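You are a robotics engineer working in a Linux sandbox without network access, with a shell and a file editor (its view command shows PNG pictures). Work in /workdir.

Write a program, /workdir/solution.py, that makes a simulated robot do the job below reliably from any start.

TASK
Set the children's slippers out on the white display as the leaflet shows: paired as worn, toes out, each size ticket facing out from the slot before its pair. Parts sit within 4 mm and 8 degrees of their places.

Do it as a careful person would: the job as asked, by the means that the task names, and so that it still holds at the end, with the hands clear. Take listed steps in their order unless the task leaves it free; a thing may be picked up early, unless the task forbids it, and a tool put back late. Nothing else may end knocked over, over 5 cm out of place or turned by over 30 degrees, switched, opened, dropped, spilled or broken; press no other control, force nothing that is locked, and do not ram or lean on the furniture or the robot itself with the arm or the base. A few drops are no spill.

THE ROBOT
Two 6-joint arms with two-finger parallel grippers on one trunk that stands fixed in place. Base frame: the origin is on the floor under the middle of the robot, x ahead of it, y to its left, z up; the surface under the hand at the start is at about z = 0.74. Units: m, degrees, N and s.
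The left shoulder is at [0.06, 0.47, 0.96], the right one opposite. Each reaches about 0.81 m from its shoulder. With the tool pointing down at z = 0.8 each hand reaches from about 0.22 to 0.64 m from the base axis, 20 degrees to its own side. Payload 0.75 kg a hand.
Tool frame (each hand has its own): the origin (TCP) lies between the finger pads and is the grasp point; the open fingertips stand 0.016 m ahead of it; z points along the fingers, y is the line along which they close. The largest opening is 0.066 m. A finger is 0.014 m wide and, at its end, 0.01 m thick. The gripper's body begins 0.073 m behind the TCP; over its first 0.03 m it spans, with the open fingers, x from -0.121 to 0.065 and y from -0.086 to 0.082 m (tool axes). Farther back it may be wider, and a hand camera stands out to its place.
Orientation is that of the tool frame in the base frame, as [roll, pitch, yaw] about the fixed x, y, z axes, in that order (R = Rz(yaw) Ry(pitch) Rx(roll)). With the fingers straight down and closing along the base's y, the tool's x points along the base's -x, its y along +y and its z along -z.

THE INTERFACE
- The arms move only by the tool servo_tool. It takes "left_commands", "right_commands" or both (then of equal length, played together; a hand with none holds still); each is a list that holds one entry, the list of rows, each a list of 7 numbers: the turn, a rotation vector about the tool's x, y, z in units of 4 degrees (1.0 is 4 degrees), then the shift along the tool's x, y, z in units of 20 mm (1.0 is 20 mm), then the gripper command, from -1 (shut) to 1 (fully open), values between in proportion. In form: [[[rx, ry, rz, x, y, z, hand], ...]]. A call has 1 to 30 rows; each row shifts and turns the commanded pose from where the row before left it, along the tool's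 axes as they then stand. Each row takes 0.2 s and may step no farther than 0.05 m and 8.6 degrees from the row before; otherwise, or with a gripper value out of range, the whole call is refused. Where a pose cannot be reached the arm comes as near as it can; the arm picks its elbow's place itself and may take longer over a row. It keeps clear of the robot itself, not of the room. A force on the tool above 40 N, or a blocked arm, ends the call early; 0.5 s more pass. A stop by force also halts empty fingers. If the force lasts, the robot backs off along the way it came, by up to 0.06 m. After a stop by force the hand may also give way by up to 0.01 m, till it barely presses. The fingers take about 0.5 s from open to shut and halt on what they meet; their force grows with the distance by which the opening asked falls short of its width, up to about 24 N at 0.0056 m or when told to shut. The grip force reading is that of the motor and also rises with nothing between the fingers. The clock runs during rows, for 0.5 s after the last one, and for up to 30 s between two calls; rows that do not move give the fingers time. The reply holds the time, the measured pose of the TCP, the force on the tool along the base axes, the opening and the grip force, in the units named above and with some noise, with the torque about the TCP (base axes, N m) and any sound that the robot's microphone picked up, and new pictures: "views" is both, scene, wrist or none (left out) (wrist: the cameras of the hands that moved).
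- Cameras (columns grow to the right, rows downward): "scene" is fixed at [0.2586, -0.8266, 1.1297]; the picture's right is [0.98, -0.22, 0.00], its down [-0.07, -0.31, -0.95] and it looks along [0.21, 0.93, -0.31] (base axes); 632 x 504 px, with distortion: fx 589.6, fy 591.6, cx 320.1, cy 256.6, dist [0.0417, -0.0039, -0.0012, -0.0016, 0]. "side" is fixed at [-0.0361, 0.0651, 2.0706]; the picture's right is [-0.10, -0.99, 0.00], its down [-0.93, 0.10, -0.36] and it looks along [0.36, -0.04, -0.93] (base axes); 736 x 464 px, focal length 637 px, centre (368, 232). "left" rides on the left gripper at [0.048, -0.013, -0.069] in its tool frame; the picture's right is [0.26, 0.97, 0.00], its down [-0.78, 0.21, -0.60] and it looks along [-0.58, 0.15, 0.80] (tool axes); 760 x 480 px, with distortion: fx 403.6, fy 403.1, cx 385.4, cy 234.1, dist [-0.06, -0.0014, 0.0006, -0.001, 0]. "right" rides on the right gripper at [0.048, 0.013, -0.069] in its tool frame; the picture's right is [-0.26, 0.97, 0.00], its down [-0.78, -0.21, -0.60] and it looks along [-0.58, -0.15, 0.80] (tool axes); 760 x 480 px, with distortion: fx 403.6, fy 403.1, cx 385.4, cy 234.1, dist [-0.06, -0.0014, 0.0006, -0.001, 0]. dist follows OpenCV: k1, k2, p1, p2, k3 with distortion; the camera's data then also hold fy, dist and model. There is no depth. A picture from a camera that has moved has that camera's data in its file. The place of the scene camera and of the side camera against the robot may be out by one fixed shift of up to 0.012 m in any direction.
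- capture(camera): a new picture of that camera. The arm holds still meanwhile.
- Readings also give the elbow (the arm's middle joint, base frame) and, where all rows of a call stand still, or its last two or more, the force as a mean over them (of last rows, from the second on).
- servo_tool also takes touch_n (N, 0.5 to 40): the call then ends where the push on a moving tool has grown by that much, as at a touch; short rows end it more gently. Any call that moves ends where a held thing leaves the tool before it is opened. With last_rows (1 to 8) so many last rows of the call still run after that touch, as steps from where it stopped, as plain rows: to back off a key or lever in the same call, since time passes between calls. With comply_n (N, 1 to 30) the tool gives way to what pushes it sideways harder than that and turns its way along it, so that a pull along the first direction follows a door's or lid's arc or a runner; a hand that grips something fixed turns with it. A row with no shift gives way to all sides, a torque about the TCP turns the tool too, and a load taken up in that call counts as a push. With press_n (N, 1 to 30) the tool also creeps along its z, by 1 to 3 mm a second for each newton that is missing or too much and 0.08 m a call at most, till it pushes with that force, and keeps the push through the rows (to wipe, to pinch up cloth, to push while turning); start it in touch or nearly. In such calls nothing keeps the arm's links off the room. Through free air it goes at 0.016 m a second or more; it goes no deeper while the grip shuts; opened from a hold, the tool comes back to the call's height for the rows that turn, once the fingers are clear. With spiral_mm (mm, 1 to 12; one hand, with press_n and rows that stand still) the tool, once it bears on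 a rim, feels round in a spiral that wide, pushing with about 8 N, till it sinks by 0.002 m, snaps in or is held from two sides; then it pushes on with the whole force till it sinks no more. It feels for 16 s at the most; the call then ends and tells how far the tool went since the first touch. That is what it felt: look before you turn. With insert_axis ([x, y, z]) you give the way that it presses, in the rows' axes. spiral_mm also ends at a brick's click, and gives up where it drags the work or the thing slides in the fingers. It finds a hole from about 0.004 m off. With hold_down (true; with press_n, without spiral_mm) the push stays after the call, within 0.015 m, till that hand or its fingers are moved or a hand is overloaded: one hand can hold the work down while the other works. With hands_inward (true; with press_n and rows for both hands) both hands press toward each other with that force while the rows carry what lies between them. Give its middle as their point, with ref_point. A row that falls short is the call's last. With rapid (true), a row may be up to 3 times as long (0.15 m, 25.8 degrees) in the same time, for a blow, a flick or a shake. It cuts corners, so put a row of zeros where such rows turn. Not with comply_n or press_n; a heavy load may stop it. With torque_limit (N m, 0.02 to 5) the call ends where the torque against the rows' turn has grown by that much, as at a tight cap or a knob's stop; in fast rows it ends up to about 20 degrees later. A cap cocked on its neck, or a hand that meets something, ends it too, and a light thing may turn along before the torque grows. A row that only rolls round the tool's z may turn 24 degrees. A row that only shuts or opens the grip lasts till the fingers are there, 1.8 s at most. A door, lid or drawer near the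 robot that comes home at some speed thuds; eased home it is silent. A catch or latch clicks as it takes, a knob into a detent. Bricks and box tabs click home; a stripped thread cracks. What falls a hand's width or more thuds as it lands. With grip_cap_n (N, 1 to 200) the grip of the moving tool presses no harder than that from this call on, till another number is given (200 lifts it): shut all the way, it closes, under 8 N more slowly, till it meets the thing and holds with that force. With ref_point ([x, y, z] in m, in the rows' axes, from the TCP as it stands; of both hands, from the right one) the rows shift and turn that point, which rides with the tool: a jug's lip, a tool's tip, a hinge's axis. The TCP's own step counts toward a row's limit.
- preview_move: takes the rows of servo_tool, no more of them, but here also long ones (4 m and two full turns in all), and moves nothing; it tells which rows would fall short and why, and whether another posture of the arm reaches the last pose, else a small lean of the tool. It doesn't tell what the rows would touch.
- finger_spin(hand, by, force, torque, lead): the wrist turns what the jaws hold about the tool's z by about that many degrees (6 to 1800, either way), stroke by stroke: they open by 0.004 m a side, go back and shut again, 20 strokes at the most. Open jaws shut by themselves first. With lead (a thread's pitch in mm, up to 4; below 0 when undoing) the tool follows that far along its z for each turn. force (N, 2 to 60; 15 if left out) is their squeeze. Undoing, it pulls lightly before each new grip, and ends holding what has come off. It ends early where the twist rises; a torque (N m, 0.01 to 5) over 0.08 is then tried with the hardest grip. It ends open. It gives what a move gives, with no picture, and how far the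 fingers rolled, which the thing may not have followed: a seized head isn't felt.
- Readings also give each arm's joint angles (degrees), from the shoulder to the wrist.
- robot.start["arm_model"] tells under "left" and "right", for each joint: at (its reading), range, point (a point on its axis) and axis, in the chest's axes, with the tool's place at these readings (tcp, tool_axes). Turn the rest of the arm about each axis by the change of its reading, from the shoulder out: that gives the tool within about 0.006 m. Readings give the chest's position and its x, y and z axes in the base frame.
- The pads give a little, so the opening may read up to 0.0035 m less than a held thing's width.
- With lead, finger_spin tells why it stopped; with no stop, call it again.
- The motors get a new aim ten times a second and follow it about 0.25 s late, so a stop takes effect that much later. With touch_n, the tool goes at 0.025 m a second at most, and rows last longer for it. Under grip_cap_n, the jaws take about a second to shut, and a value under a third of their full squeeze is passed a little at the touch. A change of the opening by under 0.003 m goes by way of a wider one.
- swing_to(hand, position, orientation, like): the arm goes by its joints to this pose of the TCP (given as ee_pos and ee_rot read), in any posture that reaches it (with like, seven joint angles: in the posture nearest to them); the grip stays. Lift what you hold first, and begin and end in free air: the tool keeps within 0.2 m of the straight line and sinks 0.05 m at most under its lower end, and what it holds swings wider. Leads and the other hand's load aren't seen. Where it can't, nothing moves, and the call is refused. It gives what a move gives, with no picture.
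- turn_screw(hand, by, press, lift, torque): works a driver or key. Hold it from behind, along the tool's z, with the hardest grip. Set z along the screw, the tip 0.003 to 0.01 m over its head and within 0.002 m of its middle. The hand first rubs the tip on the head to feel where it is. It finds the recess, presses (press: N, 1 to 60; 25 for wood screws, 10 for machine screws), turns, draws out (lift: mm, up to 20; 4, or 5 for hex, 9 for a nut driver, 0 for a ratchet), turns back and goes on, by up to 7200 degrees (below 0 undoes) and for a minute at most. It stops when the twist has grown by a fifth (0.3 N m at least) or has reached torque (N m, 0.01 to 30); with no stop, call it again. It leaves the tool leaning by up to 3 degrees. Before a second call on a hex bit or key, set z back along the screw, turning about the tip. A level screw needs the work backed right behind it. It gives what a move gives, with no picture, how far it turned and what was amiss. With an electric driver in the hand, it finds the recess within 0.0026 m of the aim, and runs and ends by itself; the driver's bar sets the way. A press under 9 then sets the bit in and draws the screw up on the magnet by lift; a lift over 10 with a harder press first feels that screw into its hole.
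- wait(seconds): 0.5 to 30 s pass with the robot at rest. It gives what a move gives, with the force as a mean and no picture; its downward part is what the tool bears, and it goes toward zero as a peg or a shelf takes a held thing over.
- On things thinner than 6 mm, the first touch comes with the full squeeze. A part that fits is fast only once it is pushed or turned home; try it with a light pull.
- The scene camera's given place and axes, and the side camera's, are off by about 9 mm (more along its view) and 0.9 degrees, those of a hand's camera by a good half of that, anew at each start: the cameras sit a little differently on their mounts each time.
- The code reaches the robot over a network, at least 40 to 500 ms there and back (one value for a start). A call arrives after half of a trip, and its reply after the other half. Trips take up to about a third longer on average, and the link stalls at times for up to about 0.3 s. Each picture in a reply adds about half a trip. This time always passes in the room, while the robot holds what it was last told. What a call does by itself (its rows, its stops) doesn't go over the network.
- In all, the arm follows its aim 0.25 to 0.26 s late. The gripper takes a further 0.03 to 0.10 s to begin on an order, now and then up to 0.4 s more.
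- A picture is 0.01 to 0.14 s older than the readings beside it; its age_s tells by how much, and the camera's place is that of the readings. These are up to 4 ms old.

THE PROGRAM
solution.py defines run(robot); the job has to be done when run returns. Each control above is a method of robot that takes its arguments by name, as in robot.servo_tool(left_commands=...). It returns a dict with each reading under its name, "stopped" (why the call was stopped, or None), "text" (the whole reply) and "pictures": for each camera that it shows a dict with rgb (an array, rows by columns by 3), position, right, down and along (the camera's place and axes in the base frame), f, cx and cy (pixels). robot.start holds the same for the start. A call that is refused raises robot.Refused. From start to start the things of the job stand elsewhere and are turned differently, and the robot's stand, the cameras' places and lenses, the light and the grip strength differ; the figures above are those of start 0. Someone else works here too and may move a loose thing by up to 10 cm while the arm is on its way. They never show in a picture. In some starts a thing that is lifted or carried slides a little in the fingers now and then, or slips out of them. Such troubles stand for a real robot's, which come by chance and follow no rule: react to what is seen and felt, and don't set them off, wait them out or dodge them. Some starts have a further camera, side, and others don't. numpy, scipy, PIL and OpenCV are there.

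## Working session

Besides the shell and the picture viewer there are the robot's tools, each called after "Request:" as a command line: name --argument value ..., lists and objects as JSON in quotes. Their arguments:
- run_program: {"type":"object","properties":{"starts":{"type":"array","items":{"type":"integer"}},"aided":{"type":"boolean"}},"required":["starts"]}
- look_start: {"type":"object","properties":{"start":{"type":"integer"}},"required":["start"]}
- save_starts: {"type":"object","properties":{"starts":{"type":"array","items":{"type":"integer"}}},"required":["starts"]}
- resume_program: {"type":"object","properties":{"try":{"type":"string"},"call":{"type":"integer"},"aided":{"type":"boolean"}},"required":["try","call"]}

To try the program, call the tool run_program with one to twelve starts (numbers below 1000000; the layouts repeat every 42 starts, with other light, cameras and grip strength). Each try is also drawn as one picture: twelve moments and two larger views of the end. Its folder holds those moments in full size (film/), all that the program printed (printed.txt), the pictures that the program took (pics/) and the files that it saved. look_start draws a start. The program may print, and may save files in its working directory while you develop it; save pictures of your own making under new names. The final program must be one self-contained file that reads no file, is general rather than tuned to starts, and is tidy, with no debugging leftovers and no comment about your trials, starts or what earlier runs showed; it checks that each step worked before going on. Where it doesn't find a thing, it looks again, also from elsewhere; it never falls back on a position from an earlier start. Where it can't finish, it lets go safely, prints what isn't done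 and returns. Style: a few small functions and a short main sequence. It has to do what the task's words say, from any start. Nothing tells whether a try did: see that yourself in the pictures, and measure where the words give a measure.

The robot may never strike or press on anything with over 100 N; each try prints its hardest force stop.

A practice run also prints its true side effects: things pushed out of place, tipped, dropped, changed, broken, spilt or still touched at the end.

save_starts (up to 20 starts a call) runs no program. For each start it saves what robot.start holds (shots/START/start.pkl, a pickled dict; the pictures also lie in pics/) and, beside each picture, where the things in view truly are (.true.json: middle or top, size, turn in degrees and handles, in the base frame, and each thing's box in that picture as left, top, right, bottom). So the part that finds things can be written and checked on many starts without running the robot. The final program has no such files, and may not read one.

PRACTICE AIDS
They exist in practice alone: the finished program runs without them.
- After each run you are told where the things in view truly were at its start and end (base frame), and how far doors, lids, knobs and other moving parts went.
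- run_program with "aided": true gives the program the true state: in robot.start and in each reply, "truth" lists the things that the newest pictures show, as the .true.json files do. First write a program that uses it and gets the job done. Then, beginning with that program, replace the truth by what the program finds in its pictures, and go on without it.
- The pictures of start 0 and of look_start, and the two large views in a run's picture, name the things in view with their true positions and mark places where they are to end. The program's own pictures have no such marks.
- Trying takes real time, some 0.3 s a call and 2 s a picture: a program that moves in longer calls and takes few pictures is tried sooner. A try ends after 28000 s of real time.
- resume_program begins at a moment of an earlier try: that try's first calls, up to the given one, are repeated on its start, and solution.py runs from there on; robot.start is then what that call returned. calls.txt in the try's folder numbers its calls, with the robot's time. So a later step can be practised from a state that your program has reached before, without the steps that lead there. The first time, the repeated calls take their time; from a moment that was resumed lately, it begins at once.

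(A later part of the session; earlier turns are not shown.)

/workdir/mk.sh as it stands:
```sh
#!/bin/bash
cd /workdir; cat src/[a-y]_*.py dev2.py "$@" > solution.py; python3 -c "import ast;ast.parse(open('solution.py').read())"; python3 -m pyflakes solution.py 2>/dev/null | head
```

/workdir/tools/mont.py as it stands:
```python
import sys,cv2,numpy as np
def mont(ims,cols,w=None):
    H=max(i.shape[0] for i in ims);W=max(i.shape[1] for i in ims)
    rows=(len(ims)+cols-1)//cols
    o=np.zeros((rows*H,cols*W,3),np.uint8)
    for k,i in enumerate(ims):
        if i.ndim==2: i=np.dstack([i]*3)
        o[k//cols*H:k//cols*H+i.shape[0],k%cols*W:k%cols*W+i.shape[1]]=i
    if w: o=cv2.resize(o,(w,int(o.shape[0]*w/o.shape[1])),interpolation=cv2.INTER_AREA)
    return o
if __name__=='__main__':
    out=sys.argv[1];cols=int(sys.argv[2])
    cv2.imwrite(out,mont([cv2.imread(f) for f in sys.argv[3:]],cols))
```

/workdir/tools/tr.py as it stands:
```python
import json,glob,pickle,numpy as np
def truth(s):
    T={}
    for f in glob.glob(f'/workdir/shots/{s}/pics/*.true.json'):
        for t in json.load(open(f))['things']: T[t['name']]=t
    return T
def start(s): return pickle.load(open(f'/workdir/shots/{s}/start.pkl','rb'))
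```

```bash
cd /workdir && cat src/e_ways.py src/f_survey.py src/g_scene.py
```

```text
# ---------------------------------------------------------------- getting about

HEADROOM = 0.026
Shot = namedtuple("Shot", "arm picture joints opening")


def raised(arm, tool, height):
    """The pose lifted, and drawn in toward the shoulder if the arm needs that."""
    inward = unit((arm.shoulder - tool[:3, 3]) * [1, 1, 0])
    options = [moved(tool, height * (UP + share * inward)) for share in (0, 0.08, 0.16, 0.3, 0.6)]
    return next((option for option in options if arm.reaches(option)), None)


def way_out(tool):
    """The steepest direction that does not take a finger toward what lies between them."""
    return unit(UP - tool[2, 1] * tool[:3, 1])


def backed(tool, distance=0.055):
    return moved(tool, distance * way_out(tool))


def find_way(arm, relief, start, end, points):
    """The lowest free way, up, across and down, for the gripper and its load, or None."""
    for first, last in sorted(itertools.product((0, 0.03, 0.05, 0.07, 0.09, 0.12, 0.18), repeat=2), key=sum):
        up, over = raised(arm, start, first) if first else start, raised(arm, end, last) if last else end
        if up is None or over is None or min(relief.clearance(tool, points, wide=True) for tool in (up, over)) < HEADROOM:
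            continue
        middle = arm.sweep(up, over)
        if all(relief.clearance(tool, points, wide=True) >= HEADROOM for tool in middle):
            return (between(start, up) + [up] if first else []) + middle + ([over] + between(over, end) if last else [])
    return None


def move(arm, relief, goal, load=()):
    way = find_way(arm, relief, arm.goal, goal, np.vstack([gripper_points(arm.opening), *load]))
    if way is None:
        raise Trouble(f"no free way for the {arm.side} arm")
    arm.realign()
    arm.lead = np.zeros(6)
    arm.go(way)


def park(arm, relief):
    if norm(offset(arm.goal, arm.home)) > 0.01:
        move(arm, relief, arm.home)


def travel(arm, relief, goal, load=()):
    """Moves one arm over the table, with the other out of its way."""
    park(arm.other, relief)
    move(arm, relief, goal, load)


def take_shot(arm):
    return Shot(arm, arm.robot.capture(camera=arm.side)["pictures"][arm.side], arm.joints(), arm.read("grip_width"))


def develop(shot):
    """The view of a shot, placed by the arm's calibration, with the fingers taken out."""
    arm, given = shot.arm, camera_frame(shot.picture)
    view = View(shot.picture, arm.camera(shot.joints, given, arm.errors))
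    view.shade -= arm.white
    view.tool = arm.correction(shot.joints, arm.errors) @ given @ inv(arm.lens_mount)
    for finger in finger_points(shot.opening):
        view.hide(apply(view.tool, finger))
    return view


def look(arm):
    return develop(take_shot(arm))


def aim_camera(arm, target, distance, slant, bearing, roll):
    """The tool pose that shows the target a little above the fingers.

    The camera stands off by slant toward bearing; roll is where its picture's foot points.
    """
    along = -turn(2, bearing) @ turn(1, slant) @ UP
    right = unit(np.cross(turn(2, roll)[:, 0], along))
    axes = np.c_[right, np.cross(along, right), along] @ turn(0, -8 * DEG)
    return pose(target - distance * along, axes) @ inv(arm.lens_mount)


def viewpoints(arm, relief, frame, side, distance):
    """Tool poses that show a thing, with a cost that favours those from this side of it and along its length."""
    target, side, now = frame[:3, 3] + 0.025 * UP, frame[:3, :3] @ unit(np.array(side)), arm.inverse(arm.tool)
    bearings = [np.arctan2(way[1], way[0]) for way in (arm.shoulder - target, side)[:1 + (side[2] < 0.97)]]
    found, points = [], gripper_points(FULL_OPENING)
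    for slant, bearing, roll in grid(np.arange(0, 70, 10) * DEG, bearings, np.arange(0, 360, 20) * DEG):
        tool = aim_camera(arm, target, distance, slant, bearing, heading(frame) + roll)
        if arm.reaches(tool) and relief.clearance(tool, points, wide=True) > HEADROOM:
            askew = norm(side - turn(2, bearing) @ turn(1, slant) @ UP)
            found.append((4 * askew + abs(np.sin(roll)) + 0.5 * np.abs(arm.inverse(tool) - now).max(), arm, tool))
    return found


def look_at(arms, relief, frame, side=UP, distance=0.21, unlike=()):
    """The best view of a place that these arms can take, and that differs from some earlier ones."""
    choices = [(cost, arm, tool) for one in arms for cost, arm, tool in viewpoints(one, relief, frame, side, distance)
               if all(norm(offset(tool, view.tool)[3:]) > 30 * DEG for view in unlike)]
    if not choices:
        raise Trouble("no arm has a view of that place")
    _, arm, tool = min(choices, key=lambda choice: choice[0])
    arm.opening = FULL_OPENING
    travel(arm, relief, tool)
    arm.go([], rest=2)
    return look(arm)


# ---------------------------------------------------------------- survey and calibration

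# For the right arm, mirrored for the left: target x, y and distance in cm, slant, bearing, roll.
SURVEY = [(42, -42, 28, 0, 0, 0), (60, -36, 30, 30, 180, 0), (53, -35, 26, 26, 270, 330), (42, -35, 26, 30, 300, 210),
          (46, -30, 26, 30, 210, 150), (42, -30, 28, 0, 0, 90), (42, -20, 26, 30, 0, 150), (50, -10, 26, 30, 120, 180),
          (42, 0, 26, 30, 180, 120), (60, -15, 30, 30, 180, 330), (42, -18, 28, 0, 0, 330), (42, -6, 28, 0, 0, 270),
          (60, 3, 30, 30, 200, 270)]
ERROR_SPREAD = np.r_[np.full(6, 1.5 * DEG), np.full(3, 0.006), np.full(3, 0.5 * DEG)]


def survey(arm):
    """Shots of the table from many postures."""
    relief, mirror, shots = Relief([CLUTTER]), -SIDES[arm.side], []
    for x, y, distance, slant, bearing, roll in SURVEY:
        target = np.array([x, mirror * y, 77]) / 100
        travel(arm, relief, aim_camera(arm, target, distance / 100, slant * DEG, mirror * bearing * DEG, mirror * roll * DEG))
        arm.go([], rest=2)
        shots.append(take_shot(arm))
    return shots


def features(view):
    """Directions, in the camera's axes, of the distinct spots of a picture, and what they look like."""
    grey = (255 * (view.rgb.mean(2) / 255) ** 0.7).astype(np.uint8)
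    spots, marks = cv2.SIFT_create(1200, contrastThreshold=0.015).detectAndCompute(grey, None)
    slopes = view.slopes(np.array([spot.pt for spot in spots]) - 0.25)
    return unit(np.c_[slopes, np.ones(len(spots))]), np.sqrt(marks / marks.sum(1, keepdims=True))


def common_spots(views, found, most=80):
    """Pairs of directions toward spots that look alike in two views and lie at about the same place."""
    (rays, marks), (other_rays, other_marks) = found
    likeness = marks @ other_marks.T
    best, (runner_up, winner) = likeness.argmax(1), np.partition(likeness, -2, axis=1)[:, -2:].T
    pairs = np.stack([rays, other_rays[best]], 1)
    places = [view.on_level(pairs[:, k] @ view.frame[:3, :3].T, 0.78) for k, view in enumerate(views)]
    good = ((1 - winner < 0.64 * (1 - runner_up)) & (likeness.argmax(0)[best] == np.arange(len(best)))
            & (norm(rays - other_rays[best], axis=1) > 0.02) & (norm(places[0] - places[1], axis=1) < 0.09))
    return pairs[np.flatnonzero(good)[np.argsort(-winner[good])[:most * (good.sum() >= 8)]]]


def calibrate(arms, shots):
    """Sets the errors of both arms so that the rays to each common spot meet."""
    views, given = [develop(shot) for shot in shots], [camera_frame(shot.picture) for shot in shots]
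    found, index, rays = [features(view) for view in views], [], []
    for i, j in itertools.combinations(range(len(shots)), 2):
        rays.append(common_spots((views[i], views[j]), (found[i], found[j])))
        index += [(i, j)] * len(rays[-1])
    index, rays = np.array(index), np.vstack(rays)

    def misses(errors):
        errors = dict(zip(arms, errors.reshape(2, -1) * ERROR_SPREAD))
        frames = np.array([shot.arm.camera(shot.joints, frame, errors[shot.arm]) for shot, frame in zip(shots, given)])
        one, other = np.einsum("nkij,nkj->kni", frames[index, :3, :3], rays)
        base = frames[index[:, 1], :3, 3] - frames[index[:, 0], :3, 3]
        planes = np.cross(base, one), np.cross(base, other)
        return np.sum(planes[0] * other, 1) / norm(np.hstack(planes), axis=1)

    errors = np.zeros(24)
    for scale in np.geomspace(0.05, 0.002, 14):
        miss = misses(errors)
        slopes = np.array([misses(errors + 1e-4 * step) - miss for step in np.eye(24)]) / 1e-4
        weighted = slopes / (scale ** 2 + miss ** 2) / 10
        errors -= np.linalg.solve(weighted @ slopes.T + np.eye(24), weighted @ miss + errors)
    for arm, found in zip(arms, errors.reshape(2, -1)):
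        arm.errors = found * ERROR_SPREAD
    return np.median(np.abs(misses(errors)))


# ---------------------------------------------------------------- finding things

SEEN = 0.6  # the least support for a thing that counts as found
JOLT = np.r_[0.007, 0.007, 0.005, np.full(3, 10 * DEG)]


class Scene:
    """Where things are. Slippers go by (kind, foot), tickets by (kind, "ticket")."""

    def __init__(self):
        self.display = self.tray = self.holder = None
        self.things, self.lost = {}, {}  # the poses of the things found, and the last ones of the others
        self.checked = set()  # the things seen from close by since they were last moved
        self.tries, self.searches = Counter(), Counter()  # times set on its place; times sought in vain

    def relief(self, without=()):
        clouds = [apply(frame, SKINS[key]) for key, frame in self.things.items() if key not in without]
        fixtures = (self.display, DISPLAY_TOP), (self.tray, TRAY_TOP), (self.tray, NEIGHBOURS), (self.holder, HOLDER_TOP)
        return Relief(clouds + [apply(frame, points) for frame, points in fixtures if frame is not None])

    def lose(self, key):
        if key in self.things:
            self.lost[key] = self.things.pop(key)
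        self.checked.discard(key)

    def disturb(self, frame):
        """Notes that the things round a pose may have been touched."""
        self.checked = {key for key in self.checked if norm(offset(frame, self.things[key])[:3]) > 0.1}

    def standing(self, place, yaw):
        """The pose of a thing that stands there: on the deck, in the tray or on the table."""
        x, y, _ = apply(inv(self.display), place)
        if 0 < x < 0.185 and abs(y) < 0.317:
            base, level = self.display, DECK_Z
        else:
            inside = np.all(np.abs(apply(inv(self.tray), place)[:2]) < TRAY_INSIDE)
            base, level = self.tray, TRAY_FLOOR * inside
        return base @ pose([*apply(inv(base), place)[:2], level], turn(2, yaw - heading(base)))

    def goal(self, key):
        kind, part = key
        if part == "ticket":
            return self.display @ pose([SLOT_X, BAYS[kind] * MM, SLOT_FLOOR])
        return self.display @ pose([0.0925, (BAYS[kind] + 37.5 * FEET[part]) * MM, DECK_Z],
                                   turn(2, np.pi + FEET[part] * KINDS[kind].skew * DEG))

    def in_place(self, key):
        """Whether a thing is on its place; a slipper's margin grows with each try, a ticket is aligned by its slot."""
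        if key not in self.things:
            return False
        error = offset(self.goal(key), self.things[key])
        shift, angle = (min(2.0 + 0.4 * self.tries[key], 3.6), 6) if key in SLIPPERS else (3.5, 10)
        return norm(error[:3]) < shift * MM and norm(error[3:]) < angle * DEG


def name(key):
    return f"{key[0]} ticket" if key in TICKETS else f"{key[1]} {key[0]} slipper"


def nearest(views, place, count):
    """The views that show a place best: steep and from close by."""
    showing = [view for view in views if view.sample(place[None, None])[1].all()]
    return sorted(showing, key=lambda view: norm((view.eye - place) * [2, 2, 1]))[:count]


def best_fits(shape, starts, views, reaches, relief, spread, count=1):
    return sorted((fit(shape, start, views, reaches, relief, spread) for start in starts), key=lambda found: -found.support)[:count]


def seek(shape, starts, views, relief, spread=STANDING, rounds=0):
    """The best fit from many rough poses; each round tries again round the best so far."""
    chance, scale = np.random.default_rng(0), 0.45 if shape is TICKET else 1
    coarse, fine = scale * np.array([12, 6]), scale * np.array([8, 5, 3, 2])
    best = best_fits(shape, starts, views[:2], coarse, relief, spread, 3)
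    best = best_fits(shape, [found.frame for found in best], views, fine, relief, spread, 3)
    for _ in range(rounds):
        starts = [moved(found.frame, chance.normal(size=6) * np.minimum(scale * JOLT, spread)) for found in best for _ in range(4)]
        best = sorted(best + best_fits(shape, starts, views, fine, relief, spread, 3), key=lambda found: -found.support)[:3]
    return best[0]


def ticket_near(frame, views, relief):
    """The best fit of a ticket that may have slid and tipped a little from this pose."""
    starts = [frame @ pose([x, 0, z + 0.029], turn(1, tip)) @ pose([0, 0, -0.029])
              for x, z, tip in grid((-0.005, 0, 0.005), (-0.005, 0, 0.005), (-0.16, 0, 0.16))]
    return seek(TICKET, starts, views, relief, LOOSE, 3)


def colour_at(views, points):
    samples = [shade[seen] for shade, seen in (view.sample(points[None]) for view in views)]
    return np.median(np.vstack(samples), axis=0) if sum(map(len, samples)) > 8 else None


def colour_gap(colour, other):
    """How unlike two log colours are; the hue counts for more than the light."""
    light = np.mean(colour - other, axis=-1, keepdims=True)
    return np.abs(light[..., 0]) + 2.5 * norm(colour - other - light, axis=-1)


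def has_colour(views, points, kind, colours):
    colour = colour_at(views, points)
    gaps = {} if colour is None else {other: colour_gap(colour, colours[other]) for other in colours}
    return bool(gaps) and min(gaps, key=gaps.get) == kind and gaps[kind] < 0.5


def shows_print(views, frame):
    """Whether the size is printed where it would be on a ticket that stands there; None if no view can tell."""
    samples = [view.sample(apply(frame, TICKET_SIZE)) for view in views if unit(apply(inv(frame), view.eye))[0] < -0.2]
    contrasts = [np.abs(shade[3:] - shade[:-3]).mean() for shade, seen in samples if seen.all()]
    return bool(max(contrasts) > 0.08) if contrasts else None


def is_there(key, found, views, least=SEEN):
    """Whether a fit shows this thing: by its outline, and by a slipper's colour or a ticket's print."""
    if key in TICKETS:
        return found.support > least and shows_print(views, found.frame) is not False
    vamp = apply(found.frame, SLIPPERS[key].points[22:34, 3:11].reshape(-1, 3))
    return found.support > least and has_colour(views, vamp, key[0], SLIPPER_COLOURS)


def find_fixture(views, picture, pattern, edges, yaws):
    seed = search(picture, pattern, yaws * DEG)
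    starts = [seed @ pose(shift * MM) for shift in grid((-10, 0, 10), (-5, 5), [0])]
    found, = best_fits(edges, starts, views, (8, 5, 3), None, STANDING * [1, 1, 3, 1, 1, 1])
    return fit(edges, found.frame, views, (3, 2, 1.5), None, STANDING * [1, 1, 3, 2, 2, 1])


def discs(scene, views, foot):
    """Places where the coloured mark of this foot shows, save in the slippers that are known."""
    places = []
    for view in views:
        red, green, blue = np.moveaxis(view.shade, 2, 0)
        mask = green - np.maximum(red, blue) > 0.13 if foot == "right" else 2 * np.minimum(red - green, 1) - np.abs(green - blue) > 0.85
        mask = cv2.morphologyEx(mask.astype(np.uint8) & view.free, cv2.MORPH_CLOSE, np.ones((7, 7)))
        _, _, boxes, middles = cv2.connectedComponentsWithStats(mask)
        for (_, _, width, height, area), ray in zip(boxes[1:], view.rays(middles)[1:]):
            place = view.on_level(ray[None], 0.77)[0]
            place = view.on_level(ray[None], scene.standing(place, 0)[2, 3] + DISC[2])[0]
            pixel = norm(place - view.eye) / view.lens[0, 0] / MM
            if area * pixel ** 2 > 45 and max(width, height) * pixel < 34 and ray[2] < -0.7 and place[0] < scene.display[0, 3] + 0.19:
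                places.append((area * pixel ** 2, place))
    known, kept = [apply(frame, DISC) for key, frame in scene.things.items() if key in SLIPPERS], []
    for _, place in sorted(places, key=lambda entry: -entry[0]):
        if all(norm(place - other) > 0.027 for other in known + kept):
            kept.append(place)
    return kept


def track(scene, key, views):
    """Corrects the place of a thing from new views, and tells whether it was there."""
    frame, relief = scene.things[key], scene.relief([key])
    if key in TICKETS:
        found, least = ticket_near(frame, views, relief), 0.72
    else:
        found = fit(SLIPPERS[key], frame, views, (7, 4, 2.5, 1.5), relief)
        least = 0.48 if norm(offset(frame, found.frame)[:3]) < 0.005 else SEEN
    there = is_there(key, found, views, least)
    if there:
        scene.things[key] = found.frame
    return there


def track_tray(scene, views):
    """Follows the light tray, which creeps when it is touched."""
    found = fit(TRAY_EDGES, scene.tray, views, (3, 2, 1.5), scene.relief(), STANDING * [0.1, 0.03, 0.1, 0.1, 0.1, 0.01])
    if found.support > SEEN:
        scene.tray = found.frame


def accept(scene, views, fits):
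    """Enters the best of these fits that show their things and lie clear of the others."""
    for found, key in sorted(fits, key=lambda entry: -entry[0].support):
        free = all(norm(offset(found.frame, other)[:3]) > 0.03 for other in scene.things.values())
        if key not in scene.things and free and is_there(key, found, nearest(views, found.frame[:3, 3] + 0.03 * UP, 5)):
            scene.things[key] = found.frame


def find_slippers(scene, views):
    """Seeks the missing slippers by their marks, standing flat."""
    relief = scene.relief()
    for foot in FEET:
        missing, fits = [(kind, foot) for kind in KINDS if (kind, foot) not in scene.things], []
        for disc in discs(scene, views, foot) if missing else []:
            starts = [scene.standing(disc - turn(2, yaw) @ DISC, yaw) for yaw in np.arange(0, 360, 15) * DEG]
            fits += [(seek(SLIPPERS[key], starts, nearest(views, disc, 5), relief), key) for key in missing]
        accept(scene, views, fits)


def patch_of_colour(scene, views, colour, half):
    """Where, apart from the known things, a patch of this colour and half size in mm shows best."""
    cells = grid(MAP_X, MAP_Y, [0])
    known = Relief([apply(frame, SKINS[key]) for key, frame in scene.things.items()])
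    free = (known.wide[known.cells(cells)] <= TABLE_Z + MM) & (cells[:, 0] < scene.display[0, 3] + 0.19)
    likeness = np.exp(-(colour_gap(mosaic(views, 0.78), colour) / 0.35) ** 2) * free.reshape(len(MAP_X), -1)
    return search(np.dstack([likeness] * 3), framed((0, 0), half, 20, (1, 0, 0)), np.arange(0, 180, 10) * DEG)


def find_stray_slipper(scene, views, key):
    """Seeks one slipper of a pair by its colour, however it lies."""
    patch = patch_of_colour(scene, views, SLIPPER_COLOURS[key[0]], (KINDS[key[0]].length / 2, 30))
    views, relief = nearest(views, patch[:3, 3] + 0.04 * UP, 5), scene.relief()
    flat = [scene.standing(apply(patch, [x, y, 0]), heading(patch) + yaw)
            for x, y, yaw in grid((-0.012, 0, 0.012), (-0.008, 0.008), (0, np.pi))]
    tilted = [start @ pose([0, 0, 0.035], turn(0, roll) @ turn(1, pitch)) @ pose([0, 0, -0.02])
              for start in flat for roll, pitch in grid((-0.45, 0, 0.45), (-0.25, 0, 0.25))]
    level, loose = seek(SLIPPERS[key], flat, views, relief, STANDING, 2), seek(SLIPPERS[key], tilted, views, relief, LOOSE, 4)
    accept(scene, views, [(level if level.support > loose.support - 0.05 else loose, key)])


def find_tickets(scene, views):
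    """Seeks the missing tickets in the holder's slots."""
    for start in (scene.holder @ slot for slot in HOLDER_SLOTS):
        near = nearest([view for view in views if apply(inv(start), view.eye)[0] < -0.04], start[:3, 3] + 0.035 * UP, 4)
        found = fit(TICKET, start, near, (4, 2.5, 1.5), scene.relief())
        ground = apply(found.frame, TICKET_GROUND)
        accept(scene, near, [(found, key) for key in TICKETS if has_colour(near, ground, key[0], TICKET_COLOURS)])


def find_display(scene, arms, shots):
    views = [develop(shot) for shot in shots]
    found = find_fixture(views, mosaic(views, 0.77), DISPLAY_PATTERN, DISPLAY_EDGES, np.arange(-9, 10, 1.5))
    if found.support < 0.7:
        raise Trouble("the display was not found")
    scene.display = found.frame
    deck = apply(scene.display, grid(np.arange(20, 170, 10), np.arange(-300, 300, 10), [DECK_Z / MM]) * MM)
    for arm in arms:
        arm.white += colour_at([view for view, shot in zip(views, shots) if shot.arm is arm], deck)


def find_tray_and_holder(scene, views):
    picture = mosaic(views, 0.755)
    tray = find_fixture(views, picture, TRAY_PATTERN, TRAY_EDGES, np.arange(-30, 31, 1.5))
    if tray.support < SEEN:
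        raise Trouble("the tray was not found")
    scene.tray = tray.frame
    scene.holder = find_fixture(views, picture, HOLDER_PATTERN, HOLDER_EDGES, np.arange(-90, 90, 6)).frame


def find_things(scene, views):
    """Follows the known things that these views show well, and seeks the others."""
    for key, frame in list(scene.things.items()):
        near = nearest(views, frame[:3, 3] + 0.03 * UP, 5)
        if key in SLIPPERS and len(near) >= 3 and not track(scene, key, near):
            scene.lose(key)
    find_slippers(scene, views)
    for kind, foot in SLIPPERS:
        if [(kind, other) in scene.things for other in FEET].count(True) == 1 and (kind, foot) not in scene.things:
            find_stray_slipper(scene, views, (kind, foot))
    if not all(key in scene.things for key in TICKETS):
        find_tickets(scene, views)
```

```bash
cd /workdir && cat src/h_plan.py src/i_moves.py src/k_main.py dev2.py
```

```text
# ---------------------------------------------------------------- planning

Hold = namedtuple("Hold", "frame width cost firm")  # frame: of the tool, in that of the thing
Leg = namedtuple("Leg", "arm hold place")
GRAZING = 40  # the cost of a grip whose fingers brush another thing
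# Where the fingertips take a right slipper (x, y, z), the height about which they lean, and its width there; mm.
WAISTS = {"pink": (0, -0.6, 15, 12, 55), "purple": (0, -1.0, 21, 20, 58),
          "black": (-3, -1.3, 25, 22, 59), "grey": (-10, -0.9, 29, 25, 59)}
TIP = pose([-0.002, 0, -FINGERTIP])
ABOUT = pose(axes=turn(2, np.pi))
LEANING = 8 * DEG


def slipper_holds(kind, foot):
    """Grips across the waist: from the toe's side or the heel's, pitched that way and leaning aside."""
    x, y, z, pivot, width = np.array(WAISTS[kind]) * MM
    holds = []
    for end, pitch, lean in grid((1, -1), (0, 12, 24, 34, 42, 50, 56), np.arange(-36, 37, 6)):
        if end == 1 or (pitch <= 24 and abs(lean) <= 18):
            slanted = turn(2, np.pi * (end == 1)) @ turn(1, -pitch * DEG) @ POINTING_DOWN
            frame = (pose([x + 0.004 * (pitch > 30), FEET[foot] * y, pivot], turn(0, lean * DEG))
                     @ pose([0, 0, z - pivot + 0.004 * (abs(lean) / 36) ** 2], slanted) @ TIP)
            holds.append(Hold(frame, width, (pitch / 35) ** 2 + (lean / 16) ** 2 + 0.2 * (end < 0), True))
    return holds


def ticket_holds():
    """Grips on the two side edges: firm ones from the front, and ones by the very tips from all round."""
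    holds = [Hold(pose([0, 0, 0.029], turn(1, -pitch * DEG) @ POINTING_DOWN) @ pose([-0.005, 0, -0.014]),
                  0.0495, ((pitch - 25) / 20) ** 2, True) for pitch in np.arange(0, 60, 5)]
    for pitch, roll in grid(np.arange(-180, 180, 15) * DEG, (0, np.pi)):
        axes = turn(1, -pitch) @ POINTING_DOWN @ turn(2, roll)
        tips = np.array([[-0.002, 0, FINGERTIP], [0.006, 0, FINGERTIP]]) @ axes.T
        tip = tips[np.argmax(tips[:, 0] * np.sign(np.sin(pitch)))]
        holds.append(Hold(pose((0.021 + 0.007 * np.clip(2 * np.cos(pitch), -1, 1)) * UP - tip, axes), 0.0495, 7, False))
    return holds


def grip_cost(arm, fixtures, relief, tool, hands):
    """What speaks against a tool pose: a stretched arm, and things in the way of the gripper, opened wider and wider."""
    if tool[2, 2] > -0.35 or not arm.reaches(tool) or not arm.reaches(backed(tool)):
        return np.inf
    way = [backed(tool, gap) for gap in (0, 0.015, 0.035)]
    if any(fixtures.clearance(step, hands[0]) < MM for step in way):
        return np.inf
    cost = (max(arm.inverse(tool)[1] - 58 * DEG, 0) / (6 * DEG)) ** 2
    for points, price in zip(hands, (GRAZING, 6, 2)):
        clearance = min(relief.clearance(step, points) for step in way)
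        if clearance < MM:
            return cost + price * (1 - 12 * clearance)
    return cost


def is_free(relief, key, place):
    """Whether a thing can stand there, with a little room round it."""
    body = SKINS[key][::7]
    return relief.clearance(place, (body + 0.002 * unit(body)) * [1, 1, 0]) > -0.003


def slipper_stops(scene):
    in_tray = [scene.tray @ pose([0, y, TRAY_FLOOR], turn(2, yaw)) for y, yaw in grid(np.arange(-0.345, 0.35, 0.015), (0, np.pi))]
    return in_tray + [scene.display @ pose([0.08, y * MM, DECK_Z], turn(2, np.pi)) for y in BAYS.values()]


def ticket_stops(scene):
    """Poses that lean on the inside of the tray's far wall."""
    foot = TRAY_INSIDE[0] - 0.0015 / np.cos(LEANING) - 0.0217 * np.tan(LEANING)
    return [scene.tray @ pose([foot, y, TRAY_FLOOR + 0.0015 * np.sin(LEANING)], turn(1, LEANING)) for y in np.arange(-0.24, 0.25, 0.02)]


def plan(scene, arms, key):
    """The cost of the best way of a thing to its place, and its legs; between them it is gripped anew."""
    fixtures, relief = scene.relief(scene.things), scene.relief([key])
    holds = slipper_holds(*key) if key in SLIPPERS else ticket_holds()
    grips = list(itertools.product(arms, holds))
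    hands = [gripper_points(min(holds[0].width + 0.011, FULL_OPENING) + room) for room in (0, 0.004, 0.008)]

    def costs(place):
        return [hold.cost + 3 + grip_cost(arm, fixtures, relief, place @ hold.frame, hands) for arm, hold in grips]

    places = [scene.things[key], scene.goal(key)]
    if key in SLIPPERS and not is_free(relief, key, places[1]):
        return np.inf, []
    table = np.array([costs(place) for place in places])
    table[1, [not hold.firm for _, hold in grips]] = np.inf
    if table.max(0).min() > 6 and np.isfinite(table.min(1)).all():
        places += [stop for stop in slipper_stops(scene) if is_free(relief, key, stop)] if key in SLIPPERS else ticket_stops(scene)
        table = np.vstack([table] + [costs(place) for place in places[2:]])
    legs = np.maximum(table[:, None], table[None]) + 0.1 * np.minimum(table[:, None], table[None])
    totals, before = dijkstra(np.where(np.isfinite(legs.min(2)), legs.min(2), 0), indices=0, return_predecessors=True)
    route, node = [], 1
    while np.isfinite(totals[1]) and node:
        route.insert(0, Leg(*grips[legs[before[node], node].argmin()], places[node]))
        node = before[node]
    return totals[1], route


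# ---------------------------------------------------------------- moving things

def inspect(scene, arms, key):
    """Looks at a thing from close by and corrects its place."""
    frame, relief = scene.things[key], scene.relief()
    if key in TICKETS:
        views = [look_at(arms, relief, pose(frame[:3, 3]), (-1, 0, rise), 0.17) for rise in (3, 1)]
    else:
        views = [look_at(arms, relief, frame)]
        views += [look_at(arms, relief, frame, unlike=views)] if scene.in_place(key) else []
    track_tray(scene, views)
    if not track(scene, key, views):
        scene.lose(key)
        raise Trouble(f"the {name(key)} is not where it was")
    scene.checked.add(key)


def take(scene, key, leg):
    """Closes the fingers on a thing."""
    arm, hold = leg.arm, leg.hold
    tool = scene.things[key] @ hold.frame
    arm.opening = min(hold.width + 0.011, FULL_OPENING)
    travel(arm, scene.relief(), backed(tool))
    scene.disturb(scene.things[key])
    if not arm.approach(tool, way_out(tool), (32, 15), touch_n=TOUCH):
        raise Trouble(f"the fingers met something at the {name(key)}")
    arm.trim(tool[:3, 1:2].T if key in SLIPPERS else np.eye(3)[:2], 0.001)
    width = arm.grip(0, grip_cap_n=20)
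    arm.load, arm.held = key, inv(hold.frame @ pose(apply(inv(tool), arm.tool[:3, 3]) * [1, 0, 1]))
    if abs(width - hold.width) > 0.008:
        raise Trouble(f"the {name(key)} is not well in the fingers")


def bring_over(scene, arm, place, height):
    """Carries the load to above a place, and gives the direction from which it is to come down."""
    tool = place @ inv(arm.held)
    over = raised(arm, tool, height)
    if over is None:
        raise Trouble(f"the {arm.side} arm does not reach over that place")
    travel(arm, scene.relief([arm.load]), over, [apply(arm.held, SKINS[arm.load][::7])])
    return unit(over[:3, 3] - tool[:3, 3])


def release(scene, arm, place):
    arm.grip(arm.read("grip_width") + 0.009)
    scene.things[arm.load], arm.load = place, None
    scene.disturb(place)
    arm.slide(backed(arm.goal))


def put_slipper(scene, arm, place):
    away = bring_over(scene, arm, place, 0.045)
    arm.approach(moved(place @ inv(arm.held), 0.006 * UP), away, (22, 8))
    arm.trim(np.eye(3)[:2], 0.001)
    arm.follow([moved(arm.goal, -(arm.tool @ arm.held - place)[2, 3] * UP)], touch_n=TOUCH)
    release(scene, arm, place)


def gauge_ticket(scene, arm):
    """Sees how the ticket sits in the fingers, and gives its pose."""
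    view = look(arm)
    found = ticket_near(view.tool @ arm.held, [view], scene.relief([arm.load]))
    if found.support < SEEN:
        raise Trouble(f"the {name(arm.load)} does not show in the fingers")
    arm.held = inv(view.tool) @ found.frame
    return found.frame


def go_along_tray(scene, arm, place):
    """Carries a ticket low over the empty tray instead of over the slippers."""
    for end in (arm.goal @ arm.held, place):
        y = np.clip(apply(inv(scene.tray), end[:3, 3])[1], -0.33, 0.33)
        via = pose(apply(scene.tray, [0.04, y, 0.06]), place[:3, :3])
        if arm.reaches(via @ inv(arm.held)):
            bring_over(scene, arm, via, 0)


def lean_ticket(scene, arm, place):
    bring_over(scene, arm, moved(place, np.array([-0.005, 0, 0])), 0.045)
    gauge_ticket(scene, arm)
    arm.approach(moved(place @ inv(arm.held), 0.004 * UP), unit(np.array([-0.2, 0, 1])), (22, 8))
    arm.trim(np.eye(3)[:1], 0.0007, arm.held[:3, 3])
    arm.follow([moved(arm.goal, -((arm.tool @ arm.held - place)[2, 3] + 0.001) * UP)], touch_n=TOUCH)
    release(scene, arm, place)


def is_slotted(scene, arm, mouth):
    x, y, z = apply(inv(mouth), gauge_ticket(scene, arm)[:3, 3])
    return np.hypot(x, y) < 0.0035 and z < -0.006


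def slot_ticket(scene, arm, place):
    """Lowers the ticket into its slot; where it comes to bear on the rim, feels round for the slot."""
    mouth = moved(place, (SLOT_TOP - SLOT_FLOOR) * UP)
    for _ in range(5):
        bring_over(scene, arm, mouth, 0.035)
        gauge_ticket(scene, arm)
        arm.approach(moved(mouth @ inv(arm.held), 0.004 * UP), UP, (18, 8))
        arm.trim(np.eye(3)[:2], 0.0007, arm.held[:3, 3])
        arm.follow(between(arm.goal, moved(arm.goal, -0.014 * UP), 0.004), touch_n=8)
        if is_slotted(scene, arm, mouth):
            return release(scene, arm, place)
        arm.follow([], rest=3, press_n=5, spiral_mm=4, insert_axis=(-arm.aim[2, :3]).tolist())
        if is_slotted(scene, arm, mouth):
            return release(scene, arm, place)
        arm.slide(moved(arm.goal, 0.035 * UP))
    raise Trouble(f"the {name(arm.load)} does not go into its slot")


def carry(scene, key, leg):
    take(scene, key, leg)
    final = norm(offset(leg.place, scene.goal(key))) < 1e-6
    scene.tries[key] += final
    if key in TICKETS:
        go_along_tray(scene, leg.arm, leg.place)
    (put_slipper if key in SLIPPERS else slot_ticket if final else lean_ticket)(scene, leg.arm, leg.place)


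def let_go(scene, arm):
    """Sets down what the fingers still hold, and takes the hand clear."""
    if arm.load is not None:
        key, arm.load = arm.load, None
        if arm.grip(0) > 0.02:
            drop = scene.relief([key]).clearance(arm.tool, np.vstack([apply(arm.held, SKINS[key]), gripper_points(arm.read("grip_width"))]))
            arm.follow(between(arm.goal, moved(arm.goal, -max(drop, 0) * UP), 0.008), touch_n=TOUCH)
            arm.grip(arm.read("grip_width") + 0.009)
        scene.things[key] = arm.tool @ arm.held
        scene.lose(key)
    if scene.relief().clearance(arm.tool, gripper_points(arm.opening), wide=True) < 0.07:
        clear = backed(arm.goal) if arm.reaches(backed(arm.goal)) else raised(arm, arm.goal, 0.07)
        arm.follow(between(arm.goal, arm.goal if clear is None else clear, 0.012))


# ---------------------------------------------------------------- the job

STEPS = [[(kind, foot) for kind in pair for foot in FEET] for pair in (("pink", "purple"), ("black", "grey"))] + [TICKETS]
WORK_AREA = np.array([[0.32, -0.46, TABLE_Z], [0.66, 0.46, TABLE_Z]])


def get_bearings(scene, arms):
    """Calibrates the arms on a survey of the table, and finds what is on it."""
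    for arm in arms:
        park(arm, Relief([CLUTTER]))
    shots = [shot for arm in arms for shot in survey(arm)]
    if calibrate(arms, shots) > 0.003:
        raise Trouble("the pictures do not agree")
    find_display(scene, arms, shots)
    views = [develop(shot) for shot in shots]
    find_tray_and_holder(scene, views)
    find_things(scene, views)


def look_for(scene, arms, key):
    """Looks for a missing thing: round its last place, then farther out, then all over the table."""
    last, views = scene.lost.get(key, scene.holder if key in TICKETS else scene.tray)[:3, 3], []
    rings = [last + grid((-gap, gap), (-gap, gap), [0])[[0, 2, 3, 1]] for gap in (0.04, 0.11)]
    for spots in rings + [grid((0.38, 0.58), np.linspace(-0.4, 0.4, 6), [TABLE_Z])]:
        views += [look_at(arms, scene.relief(), pose(np.clip(spot, *WORK_AREA), turn(2, 0.8 * i)), UP, 0.28) for i, spot in enumerate(spots)]
        find_things(scene, views)
        if key in scene.things:
            return
    raise Trouble(f"the {name(key)} was not found")


def choose(scene, arms, keys):
    """The thing to move next, with its legs: slippers from the display's middle outward, tickets from the front."""
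    plans = []
    for key in sorted(keys, key=lambda key: abs(scene.goal(key)[1, 3]) if key in SLIPPERS else scene.things[key][0, 3]):
        plans.append((*plan(scene, arms, key), key))
        if plans[-1][0] < GRAZING:
            break
    _, legs, key = min(plans, key=lambda entry: entry[0])
    if not legs:
        raise Trouble(f"there is no way to bring the {name(key)} to its place")
    return key, legs


def advance(scene, arms, keys):
    """Does the next thing that is needed to have these things in place: seeks, checks or moves one."""
    missing = [key for key in SHAPES if key not in scene.things and scene.searches[key] < 2]
    unchecked = [key for key in keys if scene.in_place(key) and key not in scene.checked]
    astray = [key for key in keys if key in scene.things and not scene.in_place(key)]
    if missing:
        scene.searches[missing[0]] += 1
        look_for(scene, arms, missing[0])
        scene.searches[missing[0]] = 0
    elif unchecked:
        inspect(scene, arms, unchecked[0])
    elif astray:
        key, legs = choose(scene, arms, astray)
        before = scene.things[key]
        inspect(scene, [legs[0].arm], key)
        if not scene.in_place(key) and norm(offset(before, scene.things[key])[:3]) < 0.005:
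            carry(scene, key, legs[0])
    return bool(missing or unchecked or astray)


def set_out(scene, arms, keys):
    """Works until these things have been seen in their places, or too much has gone wrong."""
    setbacks = 0
    for _ in range(70):
        try:
            if setbacks > 10 or not advance(scene, arms, keys):
                return
        except Trouble as trouble:
            print(f"Setback: {trouble}.")
            setbacks += 1
            for arm in arms:
                let_go(scene, arm)


def run(robot):
    arms, scene = [Arm(robot, side) for side in SIDES], Scene()
    arms[0].other, arms[1].other = arms[1], arms[0]
    try:
        get_bearings(scene, arms)
        for count in range(len(STEPS)):
            set_out(scene, arms, sum(STEPS[:count + 1], []))
        scene.checked.clear()
        set_out(scene, arms, list(SHAPES))
        for arm in arms:
            park(arm, scene.relief())
    except Trouble as trouble:
        print(f"Giving up: {trouble}.")
    undone = [name(key) for key in SHAPES if not scene.in_place(key)]
    print("Not in place: " + ", ".join(undone) if undone else "All slippers and tickets are in place.")


# ======== dev wrapper
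import pickle, time, os, glob, traceback, inspect as _insp
class _Log:
    def append(s,r):
        with open('logs.pkl','ab') as f: pickle.dump(r,f)
LOG=_Log();MOVES=[];STATES=[];CTX={}
def fmt(e): return np.round(np.r_[e[:3]*1e3,np.degrees(e[3:])],1).tolist()
def sk(k): return k[0][:2]+k[1][0].upper()
def note(*a):
    r=CTX['robot'];open('notes.txt','a').write('%d %.0f '%(r.n,r.last['time_s'])+' '.join(map(str,a))+'\n')
class Spy:
    def __init__(s,robot,n=0): s.robot=robot;s.start=s.last=robot.start;s.Refused=robot.Refused;s.n=n;LOG.append(dict(s.start,tag='start'));s.k=0
    def servo_tool(s,**k): s.n+=1;s.last=s.robot.servo_tool(**k);return s.last
    def swing_to(s,**k): s.n+=1;s.last=s.robot.swing_to(**k);return s.last
    def wait(s,**k): s.n+=1;s.last=s.robot.wait(**k);return s.last
    def capture(s,**k):
        s.n+=1;r=s.robot.capture(**k);st=[f.function for f in _insp.stack(0)[1:8]]
        tag=next((f for f in st if f not in('take_shot','look','look_at','<listcomp>')),'')
        LOG.append(dict(s.last,pictures=r['pictures'],truth=r.get('truth'),tag=tag,n=s.n,key=CTX.get('key')));return r
def save(): pickle.dump(MOVES,open('moves.pkl','wb'));pickle.dump(STATES,open('states.pkl','wb'))
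_follow=Arm.follow
def follow(self,tools,rest=0,**o):
    a=self.aim;r=_follow(self,tools,rest,**o)
    MOVES.append(dict(side=self.side,n=self.robot.n,aim=self.aim,before=a,way=list(tools),reading=self.reading(),q=self.joints(),tool=self.tool,lead=self.lead.copy(),force=self.read('ft_force'),width=self.read('grip_width'),stopped=self.reply['stopped'],t=self.reply['time_s'],text=self.reply['text']))
    return r
Arm.follow=follow
def snap(scene,arms):
    STATES.append(pickle.loads(pickle.dumps(dict(n=arms[0].robot.n,scene=scene.__dict__,arms=[{k:({x:y for x,y in v.items() if x!='pictures'} if k=='reply' else v) for k,v in a.__dict__.items() if k not in('robot','other')} for a in arms]))))
_advance,_carry,_inspect,_look_for,_let_go=advance,carry,inspect,look_for,let_go
def advance(scene,arms,keys):
    snap(scene,arms);CTX['scene']=scene
    if len(STATES)==1: pickle.dump(([a.errors for a in arms],[a.white for a in arms],scene.__dict__),open('state.pkl','wb'));note(len(scene.things),'things')
    return _advance(scene,arms,keys)
def carry(scene,key,leg):
    z=leg.hold.frame[:3,2];CTX['key']=key
    note('carry',sk(key),leg.arm.side,'%d/%d'%(round(np.degrees(np.arcsin(-z[0]))),round(np.degrees(np.arctan2(z[1],-z[2])))),scene.things[key][:3,3].round(3),'->',leg.place[:3,3].round(3));_carry(scene,key,leg)
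def inspect(scene,arms,key):
    b=scene.things[key];CTX['key']=key;_inspect(scene,arms,key)
    note('  seen',sk(key),'change',fmt(offset(b,scene.things[key])),*(['ERR',fmt(offset(scene.goal(key),scene.things[key])),scene.in_place(key)] if norm(offset(scene.goal(key),scene.things[key])[:3])<.02 else []))
def look_for(scene,arms,key):
    CTX['key']=key;note('look_for',sk(key));_look_for(scene,arms,key);f=scene.things[key];note('  found',f[:3,3].round(3),'tilt %.0f'%np.degrees(np.arccos(min(1,f[2,2]))))
_gauge=gauge_ticket
def gauge_ticket(scene,arm):
    h=arm.held;f=_gauge(scene,arm);m=moved(scene.goal(arm.load),.014*UP)
    note('    gauge slip',fmt(offset(arm.tool@h,arm.tool@arm.held)),*(['mouth',fmt(offset(m,f))] if norm(offset(m,f)[:3])<.03 else []),(arm.reply['stopped'] or '')[30:70]);return f
_Trouble=Trouble.__init__
def _ti(s,m): note('TROUBLE',m);_Trouble(s,m)
Trouble.__init__=_ti
def restore(robot,run,n):
    best=None
    for d in glob.glob(f'/workdir/runs/{run}_*/'):
        if not os.path.exists(d+'states.pkl'): continue
        for st in pickle.load(open(d+'states.pkl','rb')):
            gap=sum(np.abs(np.subtract(a['reply'][a['side']+'_joint angles'],robot.start[a['side']+'_joint angles'])).max() for a in st['arms'])+.01*abs(max(a['reply']['time_s'] for a in st['arms'])-robot.start['time_s'])
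            if best is None or gap<best[0]: best=gap,st,d
    gap,st,d=best;spy=CTX['robot']=Spy(robot,st['n']);scene=Scene();scene.__dict__.update(st['scene']);arms=[]
    for a in st['arms']:
        arm=Arm.__new__(Arm);arm.adrift=False;arm.__dict__.update(a);arm.robot=spy;arms.append(arm)
    arms[0].other,arms[1].other=arms[1],arms[0];note('restored',d,st['n'],'gap %.2f'%gap);open('from.txt','w').write(d)
    return spy,scene,arms
_run=run
def run(robot):
    CTX['robot']=Spy(robot)
    try: _run(CTX['robot'])
    except SystemExit: pass
    except Exception: traceback.print_exc()
    finally: save()
```

```bash
cd /workdir && ./mk.sh && cat tools/dv.py && df -h /workdir | tail -1 && du -sh runs && free -m
```

```text
import sys,glob,pickle,time,os;sys.path.insert(0,'/workdir/tools')
for f in sorted(glob.glob('/workdir/src/[a-y]_*.py')): exec(compile(open(f).read(),f,'exec'))
exec(open('/workdir/dev0.py').read())
from mont import mont
from tr import truth,start
def gam(im,g=.65): return (255*(im/255.)**g).astype(np.uint8)
def log(run):
    if os.path.exists(rdir(run)+'log.pkl'): return pickle.load(open(rdir(run)+'log.pkl','rb'))
    L=[];f=open(rdir(run)+'logs.pkl','rb')
    while f.peek(1): L.append(pickle.load(f))
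    return L
class Fake:
    def __init__(s,st): s.start=st
    def capture(s,camera): return s.r
def shots_of(L,st=None):
    R=Fake(L[0] if st is None else start(st));A={h:Arm(R,h) for h in SIDES};out=[]
    for r in L:
        h=next(iter(r['pictures']))
        if h not in A or r['tag']=='start': continue
        a=A[h];a.reply=R.r=r;out.append(take_shot(a));out[-1].picture['r']=r
    return list(A.values()),out
def dev(s):
    v=develop(s);v.r=s.picture['r'];v.tag=v.r['tag'];v.side=s.arm.side;v.shot=s;return v
def replay(L,st=0,errors=ERR0):
    A,S=shots_of(L,st)
    for a in A: a.errors=errors[a.side]
    return [dev(s) for s in S]
def loadrun(run):
    L=log(run);A,S=shots_of(L);f=rdir(run)+'err.pkl'
    if not os.path.exists(f): calibrate(A,S[:26]);pickle.dump([a.errors for a in A],open(f,'wb'))
    for a,e in zip(A,pickle.load(open(f,'rb'))): a.errors=e
    T={}
    for r in L[:27]:
        for t in r.get('truth') or []: T[t['name']]=t
    return A,[dev(s) for s in S],T
def dots(im,v,P,c=(0,255,255),s=1,o=(0,0)):
    for u in v.project(P): cv2.circle(im,tuple(int(x) for x in np.round((u-o+.5)*s-.5)),0,c,-1)
def bgr(v): return gam(v.rgb[...,::-1]).copy()
def out(ims,cols,w=1520,name='a'): cv2.imwrite(f'/workdir/v/{name}.png',mont(ims,cols,w))
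np.set_printoptions(precision=2,suppress=True,linewidth=160)
def rdir(run): return sorted(glob.glob(f'/workdir/runs/{run}*/'),key=len)[0]
U=np.r_[np.full(6,DEG),np.full(3,MM),np.full(3,DEG)]
R17=['017_start7','017_start40','017_start3','017_start36']
def loadstate(run):
    L=log(run);A,S=shots_of(L);e,w,d=pickle.load(open(rdir(run)+'state.pkl','rb'));sc=Scene();sc.__dict__.update(d)
    for a,x,y in zip(A,e,w): a.errors=x;a.white=y
    return A,S,sc
def outline(im,v,shape,frame,relief=None,c=(0,255,255)):
    p,n,_=shape.edges(apply(inv(frame),v.eye));p=apply(frame,p)
    if relief is not None: p=p[relief.in_sight(p,v.eye)]
    dots(im,v,p,c)
def moves(run,a=0,b=9999):
    for m in pickle.load(open(rdir(run)+'moves.pkl','rb')):
        if a<=m['n']<=b: print(m['n'],m['side'][0],m['t'],len(m['way']),'goal',(m['way'][-1][:3,3]*1e3).round(1) if m['way'] else '-','err',(offset(m['way'][-1],m['tool'])/U[6:]).round(1) if m['way'] else (m['tool'][:3,3]*1e3).round(1),'lead',(m['lead']/DEG).round(1),'F',m['force'],m['width'],(m['stopped'] or '')[:60])
def timeline(run,tol=.0015):
    last={}
    for r in log(run):
        for t in r.get('truth') or []:
            n=t['name']
            if not('small' in n or 'ticket' in n or 'tray' in n): continue
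            if n in last and (norm(np.subtract(t['centre'],last[n]['centre']))>tol or abs(t['yaw']-last[n]['yaw'])>1.5) and r['tag'] not in('held',): print(r.get('n'),r['tag'],n.replace('small ',''),last[n]['centre'],'->',t['centre'],t['yaw'],t.get('tilt'),'(seen',last[n]['n'],')')
            if r['tag'] not in('held',): last[n]=dict(t,n=r.get('n'))
def tkey(T,k): return next((t for t in T if k[0] in t['name'] and (k[1]+'-foot' in t['name'] and 'small' in t['name'] or k[1]=='ticket' and 'size ticket' in t['name'])),None)
def tframe(t): return pose([*t['centre'][:2],t['foot_top_z'][0]],turn(2,np.radians(t['yaw']-90)))
def align(sc,T):
    K=[k for k in sc.things if tkey(T,k)];P=np.array([tframe(tkey(T,k))[:3,3] for k in K]);Q=np.array([sc.things[k][:3,3] for k in K]);ok=norm(Q-P-np.median(Q-P,0),axis=1)<.011
    R=Rotation.align_vectors(Q[ok]-Q[ok].mean(0),P[ok]-P[ok].mean(0))[0].as_matrix();X=pose(Q[ok].mean(0)-R@P[ok].mean(0),R)
    return X,{k[0][:2]+k[1][0].upper():round(float(e),1) for k,e in zip(K,norm(apply(X,P)-Q,axis=1)*1e3)}
def states(run): return pickle.load(open(rdir(run)+'states.pkl','rb'))
def state_at(run,n):
    st=[s for s in states(run) if s['n']<=n][-1];sc=Scene();sc.__dict__.update(st['scene']);A=[]
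    for a in st['arms']:
        x=Arm.__new__(Arm);x.__dict__.update(a);A.append(x)
    A[0].other,A[1].other=A[1],A[0]
    return sc,A
def views_of(run,test=lambda r:True):
    A={a.side:a for a in state_at(run,99999)[1]};f=open(rdir(run)+'logs.pkl','rb')
    while f.peek(1):
        r=pickle.load(f)
        if r['tag']=='start' or not test(r): continue
        a=A[next(iter(r['pictures']))];a.reply=r;s=Shot(a,dict(r['pictures'][a.side],r=r),a.joints(),a.read('grip_width'));yield dev(s)
def sk(k): return k[0][:2]+k[1][0].upper()
def rviews(run,test=lambda r:True,base=None):
    src=base or open(rdir(run)+'from.txt').read().strip('/').split('/')[-1]
    A={a.side:a for a in state_at(src,99999)[1]};f=open(rdir(run)+'logs.pkl','rb')
    while f.peek(1):
        r=pickle.load(f)
        if r['tag']=='start' or not test(r): continue
        a=A[next(iter(r['pictures']))];a.reply=r;s=Shot(a,dict(r['pictures'][a.side],r=r),a.joints(),a.read('grip_width'));yield dev(s)
/dev/vda        252G  6.1G   76G   8% /
3.4G	runs
               total        used        free      shared  buff/cache   available
Mem:            3987         368        3235          13         612        3618
Swap:              0           0           0
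```

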